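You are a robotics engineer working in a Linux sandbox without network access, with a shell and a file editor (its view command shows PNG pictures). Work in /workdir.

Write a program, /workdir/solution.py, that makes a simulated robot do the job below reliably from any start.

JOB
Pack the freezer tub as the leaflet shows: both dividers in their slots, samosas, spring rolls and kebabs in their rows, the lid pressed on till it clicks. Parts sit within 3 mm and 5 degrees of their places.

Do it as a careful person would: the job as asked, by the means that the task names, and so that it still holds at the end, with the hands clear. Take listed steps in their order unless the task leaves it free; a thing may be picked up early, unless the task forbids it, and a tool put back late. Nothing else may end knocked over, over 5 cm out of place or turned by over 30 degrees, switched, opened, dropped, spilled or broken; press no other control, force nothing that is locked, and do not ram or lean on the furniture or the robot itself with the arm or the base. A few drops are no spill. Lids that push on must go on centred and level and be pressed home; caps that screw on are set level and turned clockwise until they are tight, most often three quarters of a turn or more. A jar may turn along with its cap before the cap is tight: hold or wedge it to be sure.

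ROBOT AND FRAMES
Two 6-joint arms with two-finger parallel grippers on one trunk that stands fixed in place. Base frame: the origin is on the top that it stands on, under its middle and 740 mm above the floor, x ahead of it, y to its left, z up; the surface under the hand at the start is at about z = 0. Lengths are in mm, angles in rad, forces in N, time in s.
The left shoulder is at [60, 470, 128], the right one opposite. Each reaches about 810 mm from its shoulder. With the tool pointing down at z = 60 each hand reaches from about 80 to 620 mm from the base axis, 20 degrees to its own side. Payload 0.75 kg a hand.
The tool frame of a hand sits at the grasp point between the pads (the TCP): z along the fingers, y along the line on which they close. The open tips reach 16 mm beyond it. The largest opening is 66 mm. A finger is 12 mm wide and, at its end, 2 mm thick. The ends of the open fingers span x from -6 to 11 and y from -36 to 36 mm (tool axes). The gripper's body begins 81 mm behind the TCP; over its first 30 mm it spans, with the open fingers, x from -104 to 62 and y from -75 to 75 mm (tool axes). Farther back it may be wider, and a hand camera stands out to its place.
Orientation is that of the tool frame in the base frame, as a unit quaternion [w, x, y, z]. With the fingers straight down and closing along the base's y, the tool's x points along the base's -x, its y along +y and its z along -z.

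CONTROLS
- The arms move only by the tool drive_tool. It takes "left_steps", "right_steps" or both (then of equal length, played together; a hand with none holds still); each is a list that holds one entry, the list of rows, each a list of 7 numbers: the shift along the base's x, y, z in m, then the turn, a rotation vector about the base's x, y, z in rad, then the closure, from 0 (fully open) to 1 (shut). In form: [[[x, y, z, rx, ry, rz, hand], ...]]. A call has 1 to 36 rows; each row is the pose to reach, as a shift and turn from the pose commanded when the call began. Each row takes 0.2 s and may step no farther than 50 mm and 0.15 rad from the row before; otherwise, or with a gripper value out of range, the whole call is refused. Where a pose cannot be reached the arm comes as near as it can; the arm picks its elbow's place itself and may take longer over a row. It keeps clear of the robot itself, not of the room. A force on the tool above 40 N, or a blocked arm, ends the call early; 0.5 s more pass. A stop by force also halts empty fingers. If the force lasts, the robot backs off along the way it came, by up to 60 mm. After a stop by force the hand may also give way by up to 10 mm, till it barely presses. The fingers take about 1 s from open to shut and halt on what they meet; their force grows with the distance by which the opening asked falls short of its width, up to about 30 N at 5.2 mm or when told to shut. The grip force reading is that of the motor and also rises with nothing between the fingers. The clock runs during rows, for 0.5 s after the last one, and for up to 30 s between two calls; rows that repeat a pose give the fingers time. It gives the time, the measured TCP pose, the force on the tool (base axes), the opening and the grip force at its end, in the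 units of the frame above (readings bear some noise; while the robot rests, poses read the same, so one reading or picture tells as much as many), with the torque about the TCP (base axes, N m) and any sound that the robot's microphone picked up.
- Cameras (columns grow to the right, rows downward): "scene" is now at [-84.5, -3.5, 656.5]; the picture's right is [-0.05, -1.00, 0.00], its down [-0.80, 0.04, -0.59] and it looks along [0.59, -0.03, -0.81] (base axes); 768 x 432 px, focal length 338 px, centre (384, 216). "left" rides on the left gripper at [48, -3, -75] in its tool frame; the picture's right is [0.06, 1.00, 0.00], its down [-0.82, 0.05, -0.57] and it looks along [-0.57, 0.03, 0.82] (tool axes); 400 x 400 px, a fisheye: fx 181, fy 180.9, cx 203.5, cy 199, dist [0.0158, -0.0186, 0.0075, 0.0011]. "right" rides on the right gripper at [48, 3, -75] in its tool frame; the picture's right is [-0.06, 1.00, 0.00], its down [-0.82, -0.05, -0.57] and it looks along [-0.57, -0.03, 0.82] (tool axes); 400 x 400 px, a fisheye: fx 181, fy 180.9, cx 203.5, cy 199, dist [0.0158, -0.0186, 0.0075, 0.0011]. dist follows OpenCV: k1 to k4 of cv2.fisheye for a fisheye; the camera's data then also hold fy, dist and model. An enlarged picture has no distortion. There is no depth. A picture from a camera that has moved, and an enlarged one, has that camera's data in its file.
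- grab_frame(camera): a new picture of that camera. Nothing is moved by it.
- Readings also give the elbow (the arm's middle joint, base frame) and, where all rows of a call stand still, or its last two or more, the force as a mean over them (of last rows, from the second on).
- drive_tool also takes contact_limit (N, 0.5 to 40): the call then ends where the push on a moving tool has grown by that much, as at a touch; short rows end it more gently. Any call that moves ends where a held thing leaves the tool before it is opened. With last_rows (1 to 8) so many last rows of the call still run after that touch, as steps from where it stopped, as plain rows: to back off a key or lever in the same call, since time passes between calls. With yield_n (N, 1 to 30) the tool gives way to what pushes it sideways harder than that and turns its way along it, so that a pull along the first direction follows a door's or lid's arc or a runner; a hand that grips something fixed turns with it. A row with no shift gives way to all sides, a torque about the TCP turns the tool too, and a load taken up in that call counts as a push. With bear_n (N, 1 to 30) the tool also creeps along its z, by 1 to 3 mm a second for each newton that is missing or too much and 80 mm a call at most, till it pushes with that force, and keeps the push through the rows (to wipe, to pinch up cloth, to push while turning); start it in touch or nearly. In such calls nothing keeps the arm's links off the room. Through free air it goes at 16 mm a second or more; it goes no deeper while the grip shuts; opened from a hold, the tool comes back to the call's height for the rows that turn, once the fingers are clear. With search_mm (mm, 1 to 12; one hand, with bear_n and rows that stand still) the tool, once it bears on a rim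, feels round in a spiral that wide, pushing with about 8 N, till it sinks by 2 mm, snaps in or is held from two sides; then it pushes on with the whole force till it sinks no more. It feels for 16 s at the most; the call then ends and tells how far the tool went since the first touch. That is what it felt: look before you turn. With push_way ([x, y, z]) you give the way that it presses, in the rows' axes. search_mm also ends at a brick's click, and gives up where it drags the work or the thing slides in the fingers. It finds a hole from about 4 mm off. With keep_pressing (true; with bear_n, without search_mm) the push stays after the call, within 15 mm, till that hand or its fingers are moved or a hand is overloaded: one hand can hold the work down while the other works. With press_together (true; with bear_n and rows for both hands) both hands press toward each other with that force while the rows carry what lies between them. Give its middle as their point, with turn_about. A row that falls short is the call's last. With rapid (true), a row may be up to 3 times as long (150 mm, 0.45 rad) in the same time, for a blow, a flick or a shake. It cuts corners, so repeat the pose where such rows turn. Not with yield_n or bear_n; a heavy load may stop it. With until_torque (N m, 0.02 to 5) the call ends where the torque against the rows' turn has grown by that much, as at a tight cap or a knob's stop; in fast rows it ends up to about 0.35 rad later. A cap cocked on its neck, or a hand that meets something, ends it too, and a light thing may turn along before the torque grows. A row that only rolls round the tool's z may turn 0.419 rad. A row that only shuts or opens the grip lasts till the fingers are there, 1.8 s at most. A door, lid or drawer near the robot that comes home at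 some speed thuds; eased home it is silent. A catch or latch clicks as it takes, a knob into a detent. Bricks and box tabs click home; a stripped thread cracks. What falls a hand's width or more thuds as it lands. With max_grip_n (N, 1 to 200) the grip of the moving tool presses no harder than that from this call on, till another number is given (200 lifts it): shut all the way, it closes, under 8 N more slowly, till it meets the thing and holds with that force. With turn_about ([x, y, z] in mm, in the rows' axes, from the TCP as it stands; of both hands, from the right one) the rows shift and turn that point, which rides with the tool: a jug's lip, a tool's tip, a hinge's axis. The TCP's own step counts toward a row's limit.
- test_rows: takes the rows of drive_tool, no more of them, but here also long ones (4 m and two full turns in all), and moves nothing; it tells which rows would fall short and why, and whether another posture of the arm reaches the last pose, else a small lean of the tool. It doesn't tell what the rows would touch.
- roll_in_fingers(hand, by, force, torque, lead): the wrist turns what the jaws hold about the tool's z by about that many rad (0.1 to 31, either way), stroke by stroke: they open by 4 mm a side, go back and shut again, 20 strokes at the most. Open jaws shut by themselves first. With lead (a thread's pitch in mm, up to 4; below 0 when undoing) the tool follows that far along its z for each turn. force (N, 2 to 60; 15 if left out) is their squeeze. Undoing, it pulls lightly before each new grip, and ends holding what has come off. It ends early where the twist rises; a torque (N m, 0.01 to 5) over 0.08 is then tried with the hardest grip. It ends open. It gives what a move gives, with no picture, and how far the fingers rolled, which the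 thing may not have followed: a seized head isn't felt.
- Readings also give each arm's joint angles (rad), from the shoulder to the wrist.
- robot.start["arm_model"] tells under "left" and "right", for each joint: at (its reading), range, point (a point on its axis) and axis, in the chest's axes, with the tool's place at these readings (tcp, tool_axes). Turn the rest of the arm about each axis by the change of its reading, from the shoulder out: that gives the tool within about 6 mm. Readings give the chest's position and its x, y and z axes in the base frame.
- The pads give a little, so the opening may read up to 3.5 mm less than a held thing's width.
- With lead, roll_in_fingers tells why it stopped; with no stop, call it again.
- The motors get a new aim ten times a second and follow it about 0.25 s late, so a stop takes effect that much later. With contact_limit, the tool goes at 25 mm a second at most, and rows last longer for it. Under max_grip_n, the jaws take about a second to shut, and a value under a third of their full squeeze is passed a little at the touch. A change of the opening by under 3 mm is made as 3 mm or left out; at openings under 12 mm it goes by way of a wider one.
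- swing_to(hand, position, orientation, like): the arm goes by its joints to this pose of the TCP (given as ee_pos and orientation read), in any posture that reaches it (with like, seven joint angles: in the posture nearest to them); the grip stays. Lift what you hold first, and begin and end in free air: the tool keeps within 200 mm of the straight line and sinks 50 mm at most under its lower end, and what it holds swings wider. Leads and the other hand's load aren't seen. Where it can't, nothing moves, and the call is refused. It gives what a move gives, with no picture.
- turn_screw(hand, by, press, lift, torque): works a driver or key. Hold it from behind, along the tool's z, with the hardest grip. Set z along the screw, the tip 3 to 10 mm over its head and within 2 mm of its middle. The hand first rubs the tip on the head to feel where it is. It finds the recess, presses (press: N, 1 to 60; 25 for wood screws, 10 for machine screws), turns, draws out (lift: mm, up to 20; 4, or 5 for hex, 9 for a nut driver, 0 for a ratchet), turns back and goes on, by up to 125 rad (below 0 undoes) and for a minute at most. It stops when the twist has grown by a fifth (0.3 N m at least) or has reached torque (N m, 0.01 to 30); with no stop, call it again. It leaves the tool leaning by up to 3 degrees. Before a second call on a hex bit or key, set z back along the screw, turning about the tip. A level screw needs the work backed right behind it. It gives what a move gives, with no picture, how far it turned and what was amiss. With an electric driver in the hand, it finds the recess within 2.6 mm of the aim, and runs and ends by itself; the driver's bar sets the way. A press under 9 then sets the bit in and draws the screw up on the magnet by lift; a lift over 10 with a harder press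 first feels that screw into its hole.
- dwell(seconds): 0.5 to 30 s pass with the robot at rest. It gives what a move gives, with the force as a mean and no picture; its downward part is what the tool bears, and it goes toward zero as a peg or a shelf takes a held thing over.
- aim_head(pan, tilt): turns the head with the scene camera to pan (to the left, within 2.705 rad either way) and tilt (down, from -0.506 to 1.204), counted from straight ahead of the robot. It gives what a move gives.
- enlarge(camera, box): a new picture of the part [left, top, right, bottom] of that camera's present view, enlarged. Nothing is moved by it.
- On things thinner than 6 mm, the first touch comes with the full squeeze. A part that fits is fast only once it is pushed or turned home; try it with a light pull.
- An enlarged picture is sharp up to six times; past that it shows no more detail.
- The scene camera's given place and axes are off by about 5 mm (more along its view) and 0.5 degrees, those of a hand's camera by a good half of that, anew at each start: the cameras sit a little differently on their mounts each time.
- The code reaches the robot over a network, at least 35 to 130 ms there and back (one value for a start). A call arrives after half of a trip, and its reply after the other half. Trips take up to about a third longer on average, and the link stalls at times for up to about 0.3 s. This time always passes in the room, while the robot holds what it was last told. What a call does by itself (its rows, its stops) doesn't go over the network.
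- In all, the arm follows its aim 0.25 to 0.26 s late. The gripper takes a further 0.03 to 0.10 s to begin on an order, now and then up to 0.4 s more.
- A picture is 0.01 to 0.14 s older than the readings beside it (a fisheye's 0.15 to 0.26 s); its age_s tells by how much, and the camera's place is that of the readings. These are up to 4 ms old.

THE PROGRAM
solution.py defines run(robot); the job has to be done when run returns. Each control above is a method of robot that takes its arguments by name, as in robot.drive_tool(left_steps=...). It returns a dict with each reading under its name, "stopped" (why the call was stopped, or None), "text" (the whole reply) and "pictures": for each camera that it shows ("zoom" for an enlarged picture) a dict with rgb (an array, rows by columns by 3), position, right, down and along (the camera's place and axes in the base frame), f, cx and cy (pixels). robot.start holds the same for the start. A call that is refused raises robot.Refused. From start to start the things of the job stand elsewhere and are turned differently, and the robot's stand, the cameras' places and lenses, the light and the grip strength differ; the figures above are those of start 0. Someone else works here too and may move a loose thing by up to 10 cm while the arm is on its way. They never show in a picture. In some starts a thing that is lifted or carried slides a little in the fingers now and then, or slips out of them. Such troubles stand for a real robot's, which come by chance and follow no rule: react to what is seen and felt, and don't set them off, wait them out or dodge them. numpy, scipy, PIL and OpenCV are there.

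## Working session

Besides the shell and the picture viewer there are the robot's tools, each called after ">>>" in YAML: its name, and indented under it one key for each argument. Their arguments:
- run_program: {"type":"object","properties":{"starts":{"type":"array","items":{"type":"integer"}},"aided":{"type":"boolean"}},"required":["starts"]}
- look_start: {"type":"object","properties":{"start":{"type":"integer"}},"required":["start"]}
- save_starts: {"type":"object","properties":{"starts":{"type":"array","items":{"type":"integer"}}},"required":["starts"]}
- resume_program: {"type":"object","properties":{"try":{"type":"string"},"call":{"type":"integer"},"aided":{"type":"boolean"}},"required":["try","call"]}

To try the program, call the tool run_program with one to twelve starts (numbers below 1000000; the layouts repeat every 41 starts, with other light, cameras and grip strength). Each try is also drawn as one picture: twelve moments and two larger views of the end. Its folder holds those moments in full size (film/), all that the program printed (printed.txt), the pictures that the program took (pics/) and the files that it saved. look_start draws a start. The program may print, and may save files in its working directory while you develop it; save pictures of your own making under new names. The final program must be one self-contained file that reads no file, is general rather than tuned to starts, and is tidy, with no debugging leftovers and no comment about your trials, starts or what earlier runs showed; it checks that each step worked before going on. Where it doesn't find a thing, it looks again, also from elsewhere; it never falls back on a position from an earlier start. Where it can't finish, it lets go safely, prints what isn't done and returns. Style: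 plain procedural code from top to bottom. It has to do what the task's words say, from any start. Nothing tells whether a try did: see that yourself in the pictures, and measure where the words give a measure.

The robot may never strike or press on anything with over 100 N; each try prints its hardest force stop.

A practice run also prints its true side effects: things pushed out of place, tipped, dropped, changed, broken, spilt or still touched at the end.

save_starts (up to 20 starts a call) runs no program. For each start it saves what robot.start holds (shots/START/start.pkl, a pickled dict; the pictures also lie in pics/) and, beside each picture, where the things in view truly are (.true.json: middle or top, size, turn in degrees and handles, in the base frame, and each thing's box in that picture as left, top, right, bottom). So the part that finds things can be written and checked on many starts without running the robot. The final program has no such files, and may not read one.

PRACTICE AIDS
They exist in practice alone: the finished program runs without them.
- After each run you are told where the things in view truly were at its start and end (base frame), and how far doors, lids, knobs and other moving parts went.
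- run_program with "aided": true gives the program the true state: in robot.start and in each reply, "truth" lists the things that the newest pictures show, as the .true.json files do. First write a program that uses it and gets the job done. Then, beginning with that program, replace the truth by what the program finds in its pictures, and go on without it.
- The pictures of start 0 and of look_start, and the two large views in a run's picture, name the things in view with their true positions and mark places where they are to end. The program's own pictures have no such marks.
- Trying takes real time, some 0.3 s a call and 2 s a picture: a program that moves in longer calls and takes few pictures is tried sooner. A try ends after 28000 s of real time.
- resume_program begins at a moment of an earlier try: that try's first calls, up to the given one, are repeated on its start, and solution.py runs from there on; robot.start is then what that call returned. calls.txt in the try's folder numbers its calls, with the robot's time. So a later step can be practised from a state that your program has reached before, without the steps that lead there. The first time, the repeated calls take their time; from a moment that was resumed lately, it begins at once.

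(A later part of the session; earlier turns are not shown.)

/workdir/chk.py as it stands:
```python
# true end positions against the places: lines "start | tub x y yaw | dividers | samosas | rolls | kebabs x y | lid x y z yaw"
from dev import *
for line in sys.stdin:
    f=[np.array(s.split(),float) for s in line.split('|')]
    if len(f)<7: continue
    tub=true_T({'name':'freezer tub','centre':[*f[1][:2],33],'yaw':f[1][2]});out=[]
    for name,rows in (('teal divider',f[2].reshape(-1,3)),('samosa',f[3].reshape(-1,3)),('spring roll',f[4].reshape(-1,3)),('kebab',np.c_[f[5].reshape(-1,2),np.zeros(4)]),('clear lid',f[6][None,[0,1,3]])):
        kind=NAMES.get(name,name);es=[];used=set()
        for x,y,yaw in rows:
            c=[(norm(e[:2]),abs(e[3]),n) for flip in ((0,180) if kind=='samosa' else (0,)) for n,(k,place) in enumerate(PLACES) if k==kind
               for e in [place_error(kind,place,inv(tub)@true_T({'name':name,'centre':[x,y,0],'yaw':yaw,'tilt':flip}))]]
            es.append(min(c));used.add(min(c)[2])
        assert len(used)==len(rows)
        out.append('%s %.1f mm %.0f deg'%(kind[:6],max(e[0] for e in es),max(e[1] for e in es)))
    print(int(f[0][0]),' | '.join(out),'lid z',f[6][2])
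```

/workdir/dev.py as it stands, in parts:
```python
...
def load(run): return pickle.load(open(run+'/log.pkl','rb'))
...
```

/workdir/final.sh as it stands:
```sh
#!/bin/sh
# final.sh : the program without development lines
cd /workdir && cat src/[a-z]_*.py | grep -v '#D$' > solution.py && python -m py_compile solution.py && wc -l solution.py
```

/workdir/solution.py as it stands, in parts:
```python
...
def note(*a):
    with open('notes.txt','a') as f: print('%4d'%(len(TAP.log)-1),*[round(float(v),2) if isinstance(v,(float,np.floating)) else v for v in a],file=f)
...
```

>>> run_program:
  starts: [31,71,75,78]
  aided: true

```text
start 31: the program ran to its end; ended at 1159 s after 685 calls; force stops 0; side effects: none; picture: runs/054_start31/film.png
truly, at the start (base frame, mm): freezer tub middle [402.0, -108.0, 33.0], turned -90.0 degrees; teal divider middle [245.0, -108.0, 38.0], turned -90.0 degrees; teal divider middle [205.0, -108.0, 38.0], turned -90.0 degrees; samosa middle [273.0, 215.0, 23.0], turned 97.0 degrees; samosa middle [353.0, 173.0, 23.0], turned -102.0 degrees; samosa middle [410.0, 263.0, 23.0], turned 12.0 degrees; spring roll middle [575.0, 193.0, 12.0], turned -63.0 degrees; spring roll middle [510.0, 276.0, 24.0], turned -144.0 degrees; spring roll middle [127.0, 246.0, 12.0], turned 172.0 degrees; spring roll middle [133.0, 107.0, 12.0], turned 149.0 degrees; kebab middle [465.0, 87.0, 21.0], turned -90.0 degrees; kebab middle [385.0, 87.0, 21.0], turned -20.0 degrees; kebab middle [269.0, 145.0, 21.0], turned 88.0 degrees; kebab middle [156.0, -66.0, 9.0], turned 91.0 degrees; clear lid middle [309.0, -431.0, 27.0], turned 15.0 degrees; yellow napkin middle [386.0, -694.0, 18.0], its own corners [[355.0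, -717.0, 1.0], [272.0, -658.0, 13.0], [461.0, -722.0, 18.0], [483.0, -760.0, 1.0]], 20% lying open
truly, at the end (base frame, mm): freezer tub middle [402.0, -108.0, 33.0], turned -90.0 degrees; teal divider middle [404.0, -163.0, 34.0], turned -180.0 degrees; teal divider middle [403.0, -58.0, 34.0], turned -180.0 degrees; samosa middle [471.0, -9.0, 27.0], turned 29.0 degrees; samosa middle [338.0, -16.0, 27.0], turned -90.0 degrees; samosa middle [398.0, -10.0, 27.0], turned 30.0 degrees; spring roll middle [376.0, -109.0, 28.0], turned -90.0 degrees; spring roll middle [429.0, -109.0, 28.0], turned 92.0 degrees; spring roll middle [321.0, -110.0, 28.0], turned 90.0 degrees; spring roll middle [483.0, -111.0, 28.0], turned 90.0 degrees; kebab middle [322.0, -202.0, 25.0], turned -135.0 degrees; kebab middle [430.0, -202.0, 25.0], turned 10.0 degrees; kebab middle [378.0, -202.0, 25.0], turned 103.0 degrees; kebab middle [484.0, -200.0, 25.0], turned 91.0 degrees; clear lid middle [402.0, -108.0, 61.0], turned 90.0 degrees; yellow napkin middle [386.0, -694.0, 18.0], its own corners [[355.0, -717.0, 1.0], [272.0, -658.0, 13.0], [461.0, -722.0, 18.0], [483.0, -760.0, 1.0]], 20% lying open
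tries 11611111111121 worst (3.1, 11) (2.0, 6) tilts {7: 180}
The tub is packed and closed.
calls 686 pics 196 cpu 64

start 71: the program ran to its end; ended at 1208 s after 717 calls; force stops 0; side effects: none; picture: runs/054_start71/film.png
truly, at the start (base frame, mm): freezer tub middle [402.0, -8.0, 33.0], turned -90.0 degrees; teal divider middle [245.0, -8.0, 38.0], turned -90.0 degrees; teal divider middle [205.0, -8.0, 38.0], turned -90.0 degrees; samosa middle [156.0, 292.0, 13.0], turned 103.0 degrees; samosa middle [353.0, 273.0, 23.0], turned -102.0 degrees; samosa middle [521.0, 262.0, 23.0], turned -148.0 degrees; spring roll middle [511.0, 413.0, 24.0], turned -28.0 degrees; spring roll middle [365.0, 380.0, 24.0], turned -94.0 degrees; spring roll middle [267.0, 273.0, 24.0], turned 78.0 degrees; spring roll middle [207.0, 173.0, 24.0], turned 97.0 degrees; kebab middle [465.0, 187.0, 21.0], turned -90.0 degrees; kebab middle [385.0, 187.0, 21.0], turned -20.0 degrees; kebab middle [305.0, 187.0, 21.0], turned 50.0 degrees; kebab middle [114.0, 186.0, 9.0], turned -8.0 degrees; clear lid middle [305.0, -348.0, 27.0], turned -162.0 degrees; white divider holder middle [225.0, -8.0, 22.0], turned -90.0 degrees
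truly, at the end (base frame, mm): freezer tub middle [402.0, -7.0, 33.0], turned -90.0 degrees; teal divider middle [403.0, -63.0, 34.0], turned -180.0 degrees; teal divider middle [402.0, 42.0, 34.0], turned 0.0 degrees; samosa middle [327.0, 77.0, 27.0], turned 151.0 degrees; samosa middle [470.0, 77.0, 27.0], turned 150.0 degrees; samosa middle [399.0, 92.0, 27.0], turned 30.0 degrees; spring roll middle [429.0, -9.0, 28.0], turned -89.0 degrees; spring roll middle [322.0, -10.0, 28.0], turned -90.0 degrees; spring roll middle [484.0, -9.0, 28.0], turned -90.0 degrees; spring roll middle [375.0, -12.0, 28.0], turned 90.0 degrees; kebab middle [376.0, -102.0, 25.0], turned 165.0 degrees; kebab middle [431.0, -102.0, 25.0], turned -80.0 degrees; kebab middle [323.0, -101.0, 25.0], turned 126.0 degrees; kebab middle [484.0, -101.0, 25.0], turned -142.0 degrees; clear lid middle [402.0, -7.0, 61.0], turned -90.0 degrees; yellow napkin middle [386.0, -594.0, 18.0], its own corners [[355.0, -617.0, 1.0], [272.0, -558.0, 13.0], [461.0, -622.0, 18.0], [483.0, -660.0, 1.0]], 20% lying open
tries 11412111221121 worst (2.2, 12) (1.0, 6) tilts {}
The tub is packed and closed.
calls 718 pics 195 cpu 65

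start 75: the program ran to its end; ended at 1451 s after 848 calls; force stops 0; side effects: none; picture: runs/054_start75/film.png
truly, at the start (base frame, mm): freezer tub middle [402.0, -108.0, 33.0], turned -90.0 degrees; teal divider middle [245.0, -108.0, 38.0], turned -90.0 degrees; teal divider middle [205.0, -108.0, 38.0], turned -90.0 degrees; samosa middle [219.0, 299.0, 23.0], turned -8.0 degrees; samosa middle [400.0, 177.0, 23.0], turned 100.0 degrees; samosa middle [544.0, 196.0, 11.0], turned 129.0 degrees; spring roll middle [406.0, 310.0, 24.0], turned -111.0 degrees; spring roll middle [519.0, 295.0, 24.0], turned 39.0 degrees; spring roll middle [201.0, 169.0, 24.0], turned 172.0 degrees; spring roll middle [219.0, 86.0, 24.0], turned -134.0 degrees; kebab middle [465.0, 87.0, 21.0], turned -90.0 degrees; kebab middle [385.0, 87.0, 21.0], turned -20.0 degrees; kebab middle [139.0, 11.0, 9.0], turned 85.0 degrees; kebab middle [150.0, 282.0, 9.0], turned -7.0 degrees; clear lid middle [356.0, -438.0, 27.0], turned -21.0 degrees; yellow napkin middle [386.0, -694.0, 18.0], its own corners [[355.0, -717.0, 1.0], [272.0, -658.0, 13.0], [461.0, -722.0, 18.0], [483.0, -760.0, 1.0]], 20% lying open
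truly, at the end (base frame, mm): freezer tub middle [401.0, -109.0, 33.0], turned -90.0 degrees; teal divider middle [402.0, -164.0, 34.0], turned -180.0 degrees; teal divider middle [401.0, -59.0, 34.0], turned -180.0 degrees; samosa middle [337.0, -18.0, 27.0], turned -90.0 degrees; samosa middle [398.0, -25.0, 27.0], turned 150.0 degrees; samosa middle [469.0, -24.0, 27.0], turned 151.0 degrees; spring roll middle [319.0, -112.0, 28.0], turned -90.0 degrees; spring roll middle [427.0, -112.0, 28.0], turned -90.0 degrees; spring roll middle [375.0, -113.0, 28.0], turned 90.0 degrees; spring roll middle [481.0, -112.0, 28.0], turned 89.0 degrees; kebab middle [375.0, -203.0, 25.0], turned -60.0 degrees; kebab middle [429.0, -202.0, 25.0], turned -20.0 degrees; kebab middle [480.0, -203.0, 25.0], turned 83.0 degrees; kebab middle [321.0, -204.0, 25.0], turned -154.0 degrees; clear lid middle [401.0, -109.0, 61.0], turned 90.0 degrees; yellow napkin middle [386.0, -694.0, 18.0], its own corners [[355.0, -717.0, 1.0], [272.0, -658.0, 13.0], [461.0, -722.0, 18.0], [483.0, -760.0, 1.0]], 20% lying open
tries 11331122112251 worst (2.2, 9) (1.0, 5) tilts {}
The tub is packed and closed.
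calls 849 pics 240 cpu 109

start 78: the program ran to its end; ended at 907 s after 543 calls; force stops 0; side effects: none; picture: runs/054_start78/film.png
truly, at the start (base frame, mm): freezer tub middle [402.0, -108.0, 33.0], turned -90.0 degrees; teal divider middle [245.0, -108.0, 38.0], turned -90.0 degrees; teal divider middle [205.0, -108.0, 38.0], turned -90.0 degrees; samosa middle [139.0, 309.0, 11.0], turned 28.0 degrees; samosa middle [502.0, 324.0, 23.0], turned 29.0 degrees; samosa middle [419.0, 163.0, 23.0], turned -76.0 degrees; spring roll middle [512.0, 196.0, 24.0], turned 162.0 degrees; spring roll middle [416.0, 269.0, 24.0], turned -120.0 degrees; spring roll middle [280.0, 296.0, 24.0], turned -112.0 degrees; spring roll middle [264.0, 185.0, 24.0], turned -32.0 degrees; kebab middle [465.0, 87.0, 21.0], turned -90.0 degrees; kebab middle [385.0, 87.0, 21.0], turned -20.0 degrees; kebab middle [108.0, 46.0, 9.0], turned 25.0 degrees; kebab middle [140.0, -26.0, 9.0], turned -10.0 degrees; clear lid middle [350.0, -400.0, 27.0], turned 0.0 degrees; yellow napkin middle [386.0, -694.0, 18.0], its own corners [[355.0, -717.0, 1.0], [272.0, -658.0, 13.0], [461.0, -722.0, 18.0], [483.0, -760.0, 1.0]], 20% lying open
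truly, at the end (base frame, mm): freezer tub middle [404.0, -107.0, 33.0], turned -90.0 degrees; teal divider middle [404.0, -162.0, 34.0], turned 180.0 degrees; teal divider middle [404.0, -58.0, 34.0], turned 180.0 degrees; samosa middle [400.0, -22.0, 27.0], turned 152.0 degrees; samosa middle [485.0, -16.0, 27.0], turned -89.0 degrees; samosa middle [339.0, -14.0, 27.0], turned -90.0 degrees; spring roll middle [377.0, -110.0, 28.0], turned 89.0 degrees; spring roll middle [485.0, -112.0, 28.0], turned 90.0 degrees; spring roll middle [322.0, -109.0, 28.0], turned -90.0 degrees; spring roll middle [431.0, -111.0, 28.0], turned -90.0 degrees; kebab middle [465.0, 87.0, 21.0], turned -90.0 degrees; kebab middle [385.0, 87.0, 21.0], turned -20.0 degrees; kebab middle [108.0, 46.0, 9.0], turned 25.0 degrees; kebab middle [140.0, -26.0, 9.0], turned -10.0 degrees; clear lid middle [350.0, -400.0, 27.0], turned 0.0 degrees; yellow napkin middle [386.0, -694.0, 18.0], its own corners [[355.0, -717.0, 1.0], [272.0, -658.0, 13.0], [461.0, -722.0, 18.0], [483.0, -760.0, 1.0]], 20% lying open
tries 11221221400000 worst (297.9, 13) (90.0, 13) tilts {}
The tub is packed and closed.
calls 544 pics 164 cpu 62
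```

```bash
cd /workdir; grep -n "MOVE\| = \|STOP\|SOUND\|inspect\|around" runs/054_start31/notes.txt | cut -c1-190 | tail -50; python - <<'EOF'
import pickle
for r in ('054_start31','052_start514'):
    L=pickle.load(open('/workdir/runs/%s/log.pkl'%r,'rb'));last=None;print(r)
    for i,l in enumerate(L):
        t=[(o['centre'],o['tilt']) for o in l[2].get('truth',[]) if o['name']=='spring roll' and o['tilt']>30]
        if t and t!=last: print(' ',i,t)
        if t: last=t
EOF
```

```text
3:  75 MOVE 0 divider right from [ 209.1 -107.6   38. ] cost 0.0 drop 0 lean [0.  0.1] w 3
23: 127   inspect 0.94  [400.3 -59.9  35.1] [-0.4  1.8] [([402.0, -59.0, 34.0], -180.0, 0)]
24: 130     = 0 true [1. 0. 0. 0.] 0 scene [ 0. -0.  0.  0.] 0.94
25: 130 MOVE 1 divider right from [ 250.8 -108.3   38. ] cost 0.0 drop 0 lean [0.  0.4] w 3
38: 174   inspect 0.96  [ 406.2 -165.1   35.1] [0.2 1.5] [([403.0, -164.0, 34.0], -180.0, 0)]
39: 177     = 1 true [1. 0. 0. 0.] 0 scene [-0.  0.  0.  0.] 0.96
40: 177 MOVE 2 samosa left from [349.9 175.7  22.5] cost 5.82 drop 4 lean [24.3 24.3] w 52
45: 188    STOPPED stopped in row 8 (left hand): the held thing left the tool; the commanded pose is now the measured one
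47: 204   inspect 0.95 resting [349.2 174.3  23.1] [-132.2    0.1] [([352.0, 173.0, 23.0], -102.0, 0)]
48: 207 MOVE 2 samosa left from [285.8 215.9  22.5] cost 5.82 drop 4 lean [24.3 24.4] w 52
56: 233     = 2 true [-16.4  -1.8   0.5   0. ] 0 scene [-16.1  -1.7   0.1   0.1] 1.0
57: 233 MOVE 2 samosa right from [461.9 -19.4  26.6] cost 7.56 drop 2.5 lean [16. 16.] w 52
64: 255    STOPPED stopped in row 4 (right hand): the held thing left the tool; the commanded pose is now the measured one
67: 264     = 2 true [-13.2   2.9   0.5  10. ] 0 scene [-13.2   2.4   0.1   9.2] 0.87
68: 264 MOVE 2 samosa left from [464.9 -15.2  26.6] cost 9.49 drop 4 lean [24.  23.9] w 52
73: 279    STOPPED stopped in row 4 (left hand): the held thing left the tool; the commanded pose is now the measured one
75: 295   inspect 0.98 resting [464.8 -14.5  26.4] [-114.4    0.1] [([456.0, -7.0, 27.0], 36.0, 0)]
76: 298     = 2 true [-13.7   3.6   0.5   6. ] 0 scene [-13.5   2.8   0.3   5.6] 0.97
77: 298 MOVE 2 samosa right from [464.6 -14.8  26.8] cost 11.2 drop 2.5 lean [16.5 16.3] w 52
85: 331     = 2 true [-13.9  -0.9   0.5  -2. ] 0 scene [-15.   -0.3   0.2  -1.1] 0.92
86: 331 MOVE 2 samosa right from [462.4 -17.9  26.7] cost 2.33 drop None lean [16.  16.5] w 0 push 1 -1.0
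92: 359     = 2 true [ 1.1 -1.2  0.5 -2. ] 0 scene [ 0.7 -0.1  0.2 -2.4] 0.93
93: 359 MOVE 3 samosa left from [417.8 255.6  22.6] cost 1.38 drop 1 lean [16.  15.9] w 52
101: 385     = 2 true [ 1.1 -1.2  0.5 -2. ] 0 scene [ 1.5 -0.4  0.  -3.5] 0.82
102: 385     = 3 true [ 0.2 -0.8  0.5 -1. ] 0 scene [-0.8 -0.5  0.2 -0.4] 0.92
103: 385 MOVE 4 samosa left from [348.7 175.3  22.6] cost 1.47 drop 1 lean [0.  0.2] w 52
111: 413     = 2 true [ 1.1 -1.2  0.5 -2. ] 0 scene [ 1.3 -0.   0.1 -2.3] 0.8
112: 413     = 4 true [ 0.4  1.3  0.5 -1. ] 0 scene [-0.8  1.1 -0.  -0.5] 0.87
113: 413 MOVE 5 spring roll right from [138.  107.6  11.2] cost 1.77 drop 1 lean [8. 8.] w 27
121: 438     = 5 true [-0.1 -1.9  0.5 -1. ] 0 scene [-0.4 -0.6 -0.3 -0.7] 0.97
122: 438 MOVE 6 spring roll left from [516.8 276.8  23.2] cost 8.79 drop 1 lean [32.9 32.5] w 27
130: 468     = 6 true [0.  1.5 0.5 2. ] 0 scene [-0.4  1.6 -0.2  1.1] 0.88
131: 468 MOVE 7 spring roll left from [581.2 192.6  11.4] cost 2.91 drop 1 lean [32. 32.] w 27
139: 498     = 7 true [0.  1.5 0.5 0. ] 180 scene [ 0.2  1.7 -0.2 -0.9] 0.88
140: 498 MOVE 8 spring roll left from [133.8 246.4  11.1] cost 6.19 drop 1 lean [25.2 25.2] w 27
148: 524     = 8 true [0.  0.5 0.5 0. ] 0 scene [-0.3  1.  -0.6 -0.4] 0.97
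149: 524 MOVE 9 kebab right from [159.2 -65.4   9.3] cost 4.2 drop 8 lean [0.  0.1] w 41
157: 547     = 9 true [1.  1.8 0.  0. ] 0 scene [ 1.   0.8 -0.3  0. ] 0.9
158: 547 MOVE 10 kebab right from [389.9  87.5  20.6] cost 3.65 drop 1 lean [24.  23.8] w 41
166: 575     = 10 true [ 0.  -0.2  0.   0. ] 0 scene [-0.1 -0.7 -0.3  0. ] 0.87
167: 575 MOVE 11 kebab right from [273.5 145.4  20.6] cost 3.73 drop 1 lean [24.  23.9] w 41
175: 602     = 11 true [ 2.  -0.2  0.   0. ] 0 scene [ 1.6 -0.1 -0.2  0. ] 0.9
176: 602 MOVE 12 kebab left from [470.7  87.   20.6] cost 4.41 drop 2 lean [0.  0.3] w 41 aside
183: 629 MOVE 12 kebab right from [134.   -0.1   9.2] cost 4.2 drop 8 lean [0. 0.] w 41
191: 656     = 12 true [ 1.  -0.2  0.   0. ] 0 scene [-0.7  0.4 -0.2  0. ] 0.94
192: 656 MOVE 13 lid right from [ 312.9 -431.7   12. ] cost 0.01 drop 0 lean [0.  0.6] w 16
202: 677    SOUND snap
054_start31
  0 [([575.0, 193.0, 12.0], 180)]
  449 [([575.0, 193.0, 12.0], 180), ([464.0, 99.0, 96.0], 50)]
  450 [([575.0, 193.0, 12.0], 180)]
  479 [([574.0, 194.0, 12.0], 180)]
  480 [([574.0, 194.0, 56.0], 180)]
  481 [([373.0, -109.0, 76.0], 180)]
  484 [([375.0, -111.0, 33.0], 179)]
  485 [([376.0, -109.0, 28.0], 180)]
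  486 [([376.0, -111.0, 31.0], 179)]
  487 [([375.0, -110.0, 31.0], 180)]
  488 [([376.0, -110.0, 29.0], 180)]
  489 [([375.0, -110.0, 28.0], 180)]
  675 [([376.0, -110.0, 28.0], 180)]
  676 [([376.0, -110.0, 27.0], 180)]
  677 [([376.0, -109.0, 27.0], 180)]
  678 [([376.0, -109.0, 28.0], 180)]
052_start514
  0 [([568.0, 292.0, 12.0], 180)]
  347 [([569.0, 291.0, 12.0], 178)]
  348 [([568.0, 291.0, 57.0], 178)]
  349 [([425.0, -112.0, 75.0], 178)]
  352 [([427.0, -110.0, 28.0], 179)]
  353 [([427.0, -110.0, 31.0], 178)]
  354 [([429.0, -110.0, 30.0], 178)]
  355 [([427.0, -110.0, 28.0], 178)]
  356 [([428.0, -111.0, 28.0], 177)]
  357 [([428.0, -111.0, 31.0], 177)]
  358 [([429.0, -111.0, 28.0], 180)]
  524 [([428.0, -111.0, 28.0], 180)]
  714 [([429.0, -111.0, 27.0], 180)]
  715 [([429.0, -110.0, 28.0], 180)]
  716 [([429.0, -110.0, 27.0], 180)]
  717 [([429.0, -110.0, 28.0], 180)]
```

```bash
cd /workdir && ./final.sh && cp solution.py tmp/solution_055.py && diff tmp/solution_053.py solution.py; grep -c "#D\|truth\|TAP\|note(" solution.py; ls runs | grep -c "start70[0-9][0-9]"
```

```text
1872 solution.py
150a151,152
> LEVELS, DIM_LEVEL = np.arange(768.0), 115
> LIGHT = np.where(LEVELS < 10.3, LEVELS / 3294.6, ((LEVELS + 14) / 269) ** 2.4)  # what each level means by the sRGB curve
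181c183
< def colours(rgb, blur):
---
> def colours(rgb, blur, gain):
183c185,186
<     log = np.log(cv2.GaussianBlur(rgb.astype(np.float32), (0, 0), blur) + 4)
---
>     exposed = np.interp(gain * LIGHT, LIGHT, LEVELS)
>     log = np.log(np.interp(cv2.GaussianBlur(rgb.astype(np.float32), (0, 0), blur), LEVELS, exposed).astype(np.float32) + 4)
188,189c191,193
<     """The colour that this camera gives the wooden table."""
<     red, yellow, light = colours(rgb, 1.5)
---
>     """The redness and yellowness that this camera gives the wooden table, and the gain that it needs if it is dim."""
>     gain = LIGHT[DIM_LEVEL] / LIGHT[int(np.percentile(rgb[..., 1], 70).clip(1, DIM_LEVEL))]
>     red, yellow, light = colours(rgb, 1.5, gain)
195c199
<     return wood
---
>     return np.r_[wood, gain]
211c215,217
<         red, yellow, light = colours(picture["rgb"], 0.7 if name in ("bright", "dark") else 1.0)
---
>         gain = picture["cast"][2]
>         blur = 0.7 if name in ("bright", "dark") else 1 + 0.15 * np.log(gain) * picture["f"] / picture["range"]
>         red, yellow, light = colours(picture["rgb"], blur, gain)
797c803
<     arm = {"name": name, "errors": np.zeros(len(ERROR_SPREAD)), "mount": MOUNT[name], "cast": WOOD, "closure": 0.0,
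---
>     arm = {"name": name, "errors": np.zeros(len(ERROR_SPREAD)), "mount": MOUNT[name], "cast": None, "closure": 0.0,
848c854
<     scene = dict(scene, eye=pose(axes, scene["position"] + UP * lift), cast=WOOD, range=750, blocks=[])
---
>     scene = dict(scene, eye=pose(axes, scene["position"] + UP * lift), cast=None, range=750, blocks=[])
855c861
<     world = {"scene": scene, "mat": mat, "tub": search_tub(scene, mat), "parts": [], "failures": []}
---
>     world = {"scene": scene, "mat": mat, "tub": search_tub(scene, mat), "parts": [], "failures": [], "decoys": []}
911c917,918
< # The world is a dict with the poses of the mat, the tub, the rack and the leaflet, and the list of parts.
---
> # The world is a dict with the poses of the mat, the tub, the rack and the leaflet, the list of parts,
> # the moves that have failed, and the "decoys": spots that looked like a part but were none from close by.
982c989
<     lift = 1.1 * (afar and kind in ("spring roll", "kebab"))
---
>     lift = afar * {"spring roll": 1.3, "kebab": 0.6}.get(kind, 0)
1098c1105,1106
<     best = max(fits, key=lambda fit: fit["share"] - 0.05 * tilt_of(fit["T"]) - 0.05 * (norm((fit["T"] - part["T"])[:3, 3]) > 25))
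---
>     best = max(fits, key=lambda fit: fit["share"] - 0.05 * tilt_of(fit["T"]) - 0.05 * (norm((fit["T"] - part["T"])[:3, 3]) > 25)
>                - 0.15 * sum(listed == kind and norm((fit["T"] - T)[:3, 3]) < 120 for listed, T in world["decoys"]))
1753c1761
<     if part["share"] > 0.35:
---
>     if part["share"] > 0.15:
1756a1765,1766
>     else:
>         world["decoys"].append((kind, part["T"]))
0
0
```

>>> run_program:
  starts: [7011,7019,7027,7035,7043]

```text
start 7011: the program ran to its end; ended at 921 s after 535 calls; force stops 0; side effects: none; picture: runs/055_start7011/film.png
truly, at the start (base frame, mm): freezer tub middle [402.0, -8.0, 33.0], turned -90.0 degrees; teal divider middle [245.0, -8.0, 38.0], turned -90.0 degrees; teal divider middle [205.0, -8.0, 38.0], turned -90.0 degrees; samosa middle [146.0, 318.0, 11.0], turned -133.0 degrees; samosa middle [397.0, 280.0, 23.0], turned -31.0 degrees; samosa middle [534.0, 360.0, 14.0], turned 36.0 degrees; spring roll middle [435.0, 380.0, 24.0], turned -87.0 degrees; spring roll middle [355.0, 393.0, 24.0], turned -88.0 degrees; spring roll middle [153.0, 148.0, 12.0], turned -115.0 degrees; spring roll middle [306.0, 267.0, 24.0], turned -93.0 degrees; kebab middle [465.0, 187.0, 21.0], turned -90.0 degrees; kebab middle [385.0, 187.0, 21.0], turned -20.0 degrees; kebab middle [155.0, 63.0, 9.0], turned 179.0 degrees; kebab middle [237.0, 274.0, 21.0], turned -31.0 degrees; clear lid middle [378.0, -304.0, 27.0], turned 0.0 degrees; yellow napkin middle [386.0, -594.0, 18.0], its own corners [[355.0, -617.0, 1.0], [272.0, -558.0, 13.0], [461.0, -622.0, 18.0], [483.0, -660.0, 1.0]], 20% lying open
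truly, at the end (base frame, mm): freezer tub middle [403.0, -7.0, 33.0], turned -90.0 degrees; teal divider middle [403.0, -63.0, 34.0], turned -180.0 degrees; teal divider middle [404.0, 41.0, 34.0], turned 0.0 degrees; samosa middle [399.0, 90.0, 27.0], turned 31.0 degrees; samosa middle [481.0, 83.0, 27.0], turned -90.0 degrees; samosa middle [340.0, 85.0, 27.0], turned -87.0 degrees; spring roll middle [431.0, -12.0, 28.0], turned -90.0 degrees; spring roll middle [377.0, -11.0, 28.0], turned -90.0 degrees; spring roll middle [484.0, -12.0, 28.0], turned -91.0 degrees; spring roll middle [322.0, -11.0, 28.0], turned -90.0 degrees; kebab middle [431.0, -103.0, 25.0], turned -150.0 degrees; kebab middle [376.0, -103.0, 25.0], turned -124.0 degrees; kebab middle [483.0, -102.0, 25.0], turned 179.0 degrees; kebab middle [322.0, -102.0, 25.0], turned 59.0 degrees; clear lid middle [403.0, -7.0, 61.0], turned 90.0 degrees; yellow napkin middle [386.0, -594.0, 18.0], its own corners [[355.0, -617.0, 1.0], [272.0, -558.0, 13.0], [461.0, -622.0, 18.0], [483.0, -660.0, 1.0]], 20% lying open
The tub is packed and closed.

start 7019: the program ran to its end; ended at 1145 s after 679 calls; force stops 0; side effects: none; picture: runs/055_start7019/film.png
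truly, at the start (base frame, mm): freezer tub middle [401.0, -109.0, 33.0], turned -91.0 degrees; teal divider middle [244.0, -107.0, 38.0], turned -91.0 degrees; teal divider middle [204.0, -106.0, 38.0], turned -91.0 degrees; samosa middle [233.0, 200.0, 23.0], turned -120.0 degrees; samosa middle [383.0, 185.0, 23.0], turned 98.0 degrees; samosa middle [565.0, 222.0, 10.0], turned -136.0 degrees; spring roll middle [516.0, 298.0, 24.0], turned 31.0 degrees; spring roll middle [395.0, 276.0, 24.0], turned -25.0 degrees; spring roll middle [176.0, 305.0, 22.0], turned -153.0 degrees; spring roll middle [113.0, 57.0, 12.0], turned -135.0 degrees; kebab middle [466.0, 86.0, 21.0], turned -91.0 degrees; kebab middle [386.0, 87.0, 21.0], turned -21.0 degrees; kebab middle [195.0, 92.0, 21.0], turned -8.0 degrees; kebab middle [155.0, 208.0, 9.0], turned 65.0 degrees; clear lid middle [346.0, -400.0, 27.0], turned -1.0 degrees; yellow napkin middle [386.0, -694.0, 18.0], its own corners [[355.0, -717.0, 1.0], [272.0, -658.0, 13.0], [461.0, -722.0, 18.0], [483.0, -760.0, 1.0]], 20% lying open
truly, at the end (base frame, mm): freezer tub middle [403.0, -107.0, 33.0], turned -91.0 degrees; teal divider middle [403.0, -163.0, 34.0], turned 179.0 degrees; teal divider middle [404.0, -58.0, 34.0], turned 179.0 degrees; samosa middle [412.0, -17.0, 27.0], turned -90.0 degrees; samosa middle [330.0, -8.0, 27.0], turned 31.0 degrees; samosa middle [474.0, -11.0, 26.0], turned -151.0 degrees; spring roll middle [429.0, -109.0, 28.0], turned -91.0 degrees; spring roll middle [377.0, -109.0, 28.0], turned -91.0 degrees; spring roll middle [321.0, -111.0, 28.0], turned -91.0 degrees; spring roll middle [484.0, -111.0, 28.0], turned 89.0 degrees; kebab middle [321.0, -201.0, 25.0],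 turned -136.0 degrees; kebab middle [429.0, -202.0, 25.0], turned 9.0 degrees; kebab middle [483.0, -202.0, 25.0], turned -22.0 degrees; kebab middle [376.0, -202.0, 25.0], turned 64.0 degrees; clear lid middle [403.0, -107.0, 61.0], turned 89.0 degrees; yellow napkin middle [386.0, -694.0, 18.0], its own corners [[355.0, -717.0, 1.0], [272.0, -658.0, 13.0], [461.0, -722.0, 18.0], [483.0, -760.0, 1.0]], 20% lying open
The tub is packed and closed.

start 7027: the program ran to its end; ended at 1274 s after 758 calls; force stops 0; side effects: none; picture: runs/055_start7027/film.png
truly, at the start (base frame, mm): freezer tub middle [402.0, -108.0, 33.0], turned -90.0 degrees; teal divider middle [245.0, -108.0, 38.0], turned -90.0 degrees; teal divider middle [205.0, -108.0, 38.0], turned -90.0 degrees; samosa middle [106.0, -70.0, 11.0], turned 68.0 degrees; samosa middle [383.0, 186.0, 23.0], turned 163.0 degrees; samosa middle [543.0, 181.0, 14.0], turned 105.0 degrees; spring roll middle [435.0, 280.0, 24.0], turned -87.0 degrees; spring roll middle [535.0, 286.0, 20.0], turned 30.0 degrees; spring roll middle [287.0, 339.0, 21.0], turned -73.0 degrees; spring roll middle [130.0, 205.0, 12.0], turned -92.0 degrees; kebab middle [503.0, 71.0, 21.0], turned -93.0 degrees; kebab middle [403.0, 84.0, 21.0], turned -64.0 degrees; kebab middle [183.0, 311.0, 21.0], turned -53.0 degrees; kebab middle [297.0, 195.0, 21.0], turned 95.0 degrees; clear lid middle [350.0, -400.0, 27.0], turned 0.0 degrees; yellow napkin middle [386.0, -694.0, 18.0], its own corners [[355.0, -717.0, 1.0], [272.0, -658.0, 13.0], [461.0, -722.0, 18.0], [483.0, -760.0, 1.0]], 20% lying open
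truly, at the end (base frame, mm): freezer tub middle [403.0, -107.0, 33.0], turned -90.0 degrees; teal divider middle [403.0, -163.0, 34.0], turned -180.0 degrees; teal divider middle [403.0, -58.0, 34.0], turned -180.0 degrees; samosa middle [473.0, -8.0, 27.0], turned 27.0 degrees; samosa middle [398.0, -23.0, 27.0], turned 150.0 degrees; samosa middle [327.0, -24.0, 27.0], turned 150.0 degrees; spring roll middle [429.0, -112.0, 28.0], turned -90.0 degrees; spring roll middle [377.0, -111.0, 28.0], turned -90.0 degrees; spring roll middle [322.0, -111.0, 28.0], turned -89.0 degrees; spring roll middle [483.0, -112.0, 28.0], turned -90.0 degrees; kebab middle [321.0, -201.0, 25.0], turned -154.0 degrees; kebab middle [483.0, -201.0, 25.0], turned -78.0 degrees; kebab middle [429.0, -202.0, 25.0], turned 82.0 degrees; kebab middle [377.0, -202.0, 25.0], turned -130.0 degrees; clear lid middle [403.0, -107.0, 61.0], turned 90.0 degrees; yellow napkin middle [386.0, -694.0, 18.0], its own corners [[355.0, -717.0, 1.0], [272.0, -658.0, 13.0], [461.0, -722.0, 18.0], [483.0, -760.0, 1.0]], 20% lying open
The tub is packed and closed.

start 7035: the program ran to its end; ended at 1054 s after 632 calls; force stops 0; side effects: none; picture: runs/055_start7035/film.png
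truly, at the start (base frame, mm): freezer tub middle [402.0, -8.0, 33.0], turned -90.0 degrees; teal divider middle [245.0, -8.0, 38.0], turned -90.0 degrees; teal divider middle [205.0, -8.0, 38.0], turned -90.0 degrees; samosa middle [274.0, 183.0, 23.0], turned -23.0 degrees; samosa middle [381.0, 273.0, 23.0], turned -142.0 degrees; samosa middle [499.0, 288.0, 23.0], turned 59.0 degrees; spring roll middle [434.0, 408.0, 24.0], turned 58.0 degrees; spring roll middle [365.0, 380.0, 24.0], turned -94.0 degrees; spring roll middle [303.0, 426.0, 24.0], turned 101.0 degrees; spring roll middle [232.0, 333.0, 24.0], turned 85.0 degrees; kebab middle [465.0, 187.0, 21.0], turned -90.0 degrees; kebab middle [396.0, 167.0, 21.0], turned -165.0 degrees; kebab middle [147.0, 104.0, 9.0], turned 22.0 degrees; kebab middle [154.0, 314.0, 9.0], turned -58.0 degrees; clear lid middle [350.0, -300.0, 27.0], turned 0.0 degrees; yellow napkin middle [386.0, -594.0, 18.0], its own corners [[355.0, -617.0, 1.0], [272.0, -558.0, 13.0], [461.0, -622.0, 18.0], [483.0, -660.0, 1.0]], 20% lying open
truly, at the end (base frame, mm): freezer tub middle [404.0, -7.0, 33.0], turned -90.0 degrees; teal divider middle [404.0, -63.0, 34.0], turned 180.0 degrees; teal divider middle [404.0, 41.0, 34.0], turned 0.0 degrees; samosa middle [484.0, 83.0, 27.0], turned -90.0 degrees; samosa middle [400.0, 77.0, 27.0], turned 150.0 degrees; samosa middle [328.0, 92.0, 27.0], turned 30.0 degrees; spring roll middle [429.0, -11.0, 28.0], turned -90.0 degrees; spring roll middle [322.0, -9.0, 28.0], turned -91.0 degrees; spring roll middle [377.0, -12.0, 28.0], turned 90.0 degrees; spring roll middle [484.0, -10.0, 28.0], turned -90.0 degrees; kebab middle [430.0, -102.0, 25.0], turned -120.0 degrees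; kebab middle [376.0, -102.0, 25.0], turned 150.0 degrees; kebab middle [483.0, -102.0, 25.0], turned 36.0 degrees; kebab middle [324.0, -101.0, 25.0], turned 1.0 degrees; clear lid middle [404.0, -7.0, 61.0], turned 90.0 degrees; yellow napkin middle [386.0, -594.0, 18.0], its own corners [[355.0, -617.0, 1.0], [272.0, -558.0, 13.0], [461.0, -622.0, 18.0], [483.0, -660.0, 1.0]], 20% lying open
The tub is packed and closed.

start 7043: the program ran to its end; ended at 1243 s after 720 calls; force stops 0; side effects: none; picture: runs/055_start7043/film.png
truly, at the start (base frame, mm): freezer tub middle [402.0, -108.0, 33.0], turned -90.0 degrees; teal divider middle [245.0, -108.0, 38.0], turned -90.0 degrees; teal divider middle [205.0, -108.0, 38.0], turned -90.0 degrees; samosa middle [255.0, 123.0, 23.0], turned -99.0 degrees; samosa middle [353.0, 173.0, 23.0], turned -102.0 degrees; samosa middle [523.0, 186.0, 22.0], turned 151.0 degrees; spring roll middle [413.0, 278.0, 24.0], turned 93.0 degrees; spring roll middle [505.0, 280.0, 24.0], turned -46.0 degrees; spring roll middle [232.0, 283.0, 24.0], turned 110.0 degrees; spring roll middle [145.0, 335.0, 12.0], turned -149.0 degrees; kebab middle [476.0, 99.0, 21.0], turned -170.0 degrees; kebab middle [385.0, 87.0, 21.0], turned -20.0 degrees; kebab middle [138.0, -36.0, 9.0], turned 3.0 degrees; kebab middle [122.0, 246.0, 9.0], turned -96.0 degrees; clear lid middle [329.0, -410.0, 27.0], turned 95.0 degrees; yellow napkin middle [386.0, -694.0, 18.0], its own corners [[355.0, -717.0, 1.0], [272.0, -658.0, 13.0], [461.0, -722.0, 18.0], [483.0, -760.0, 1.0]], 20% lying open
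truly, at the end (base frame, mm): freezer tub middle [402.0, -108.0, 33.0], turned -90.0 degrees; teal divider middle [402.0, -164.0, 34.0], turned -180.0 degrees; teal divider middle [402.0, -59.0, 34.0], turned -180.0 degrees; samosa middle [482.0, -18.0, 27.0], turned -90.0 degrees; samosa middle [410.0, -19.0, 27.0], turned -90.0 degrees; samosa middle [325.0, -10.0, 27.0], turned 30.0 degrees; spring roll middle [376.0, -111.0, 28.0], turned 90.0 degrees; spring roll middle [483.0, -110.0, 28.0], turned 90.0 degrees; spring roll middle [428.0, -110.0, 28.0], turned 90.0 degrees; spring roll middle [321.0, -113.0, 28.0], turned -90.0 degrees; kebab middle [321.0, -203.0, 25.0], turned 144.0 degrees; kebab middle [429.0, -203.0, 25.0], turned -20.0 degrees; kebab middle [481.0, -203.0, 25.0], turned 2.0 degrees; kebab middle [376.0, -204.0, 25.0], turned 39.0 degrees; clear lid middle [402.0, -108.0, 61.0], turned 90.0 degrees; yellow napkin middle [386.0, -694.0, 18.0], its own corners [[355.0, -717.0, 1.0], [272.0, -658.0, 13.0], [461.0, -722.0, 18.0], [483.0, -760.0, 1.0]], 20% lying open
The tub is packed and closed.
```

```bash
cd /workdir && python chk.py <<'EOF'
7011|403 -7 -90|403 -63 -180 404 41 0|399 90 31 481 83 -90 340 85 -87|431 -12 -90 377 -11 -90 484 -12 -91 322 -11 -90|431 -103 376 -103 483 -102 322 -102|403 -7 61 90
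7019|403 -107 -91|403 -163 179 404 -58 179|412 -17 -90 330 -8 31 474 -11 -151|429 -109 -91 377 -109 -91 321 -111 -91 484 -111 89|321 -201 429 -202 483 -202 376 -202|403 -107 61 89
7027|403 -107 -90|403 -163 -180 403 -58 -180|473 -8 27 398 -23 150 327 -24 150|429 -112 -90 377 -111 -90 322 -111 -89 483 -112 -90|321 -201 483 -201 429 -202 377 -202|403 -107 61 90
7035|404 -7 -90|404 -63 180 404 41 0|484 83 -90 400 77 150 328 92 30|429 -11 -90 322 -9 -91 377 -12 90 484 -10 -90|430 -102 376 -102 483 -102 324 -101|404 -7 61 90
7043|402 -108 -90|402 -164 -180 402 -59 -180|482 -18 -90 410 -19 -90 325 -10 30|376 -111 90 483 -110 90 428 -110 90 321 -113 -90|321 -203 429 -203 481 -203 376 -204|402 -108 61 90
EOF
```

```text
7011 divide 1.4 mm 0 deg | samosa 2.4 mm 3 deg | spring 1.8 mm 1 deg | kebab 1.6 mm 0 deg | lid 0.0 mm 0 deg lid z 61.0
7019 divide 1.0 mm 0 deg | samosa 1.3 mm 2 deg | spring 2.2 mm 0 deg | kebab 1.8 mm 0 deg | lid 0.0 mm 0 deg lid z 61.0
7027 divide 0.0 mm 0 deg | samosa 1.6 mm 3 deg | spring 1.8 mm 1 deg | kebab 1.3 mm 0 deg | lid 0.0 mm 0 deg lid z 61.0
7035 divide 1.0 mm 0 deg | samosa 1.2 mm 0 deg | spring 2.1 mm 1 deg | kebab 2.0 mm 0 deg | lid 0.0 mm 0 deg lid z 61.0
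7043 divide 0.0 mm 0 deg | samosa 2.0 mm 0 deg | spring 1.8 mm 0 deg | kebab 2.0 mm 0 deg | lid 0.0 mm 0 deg lid z 61.0
```

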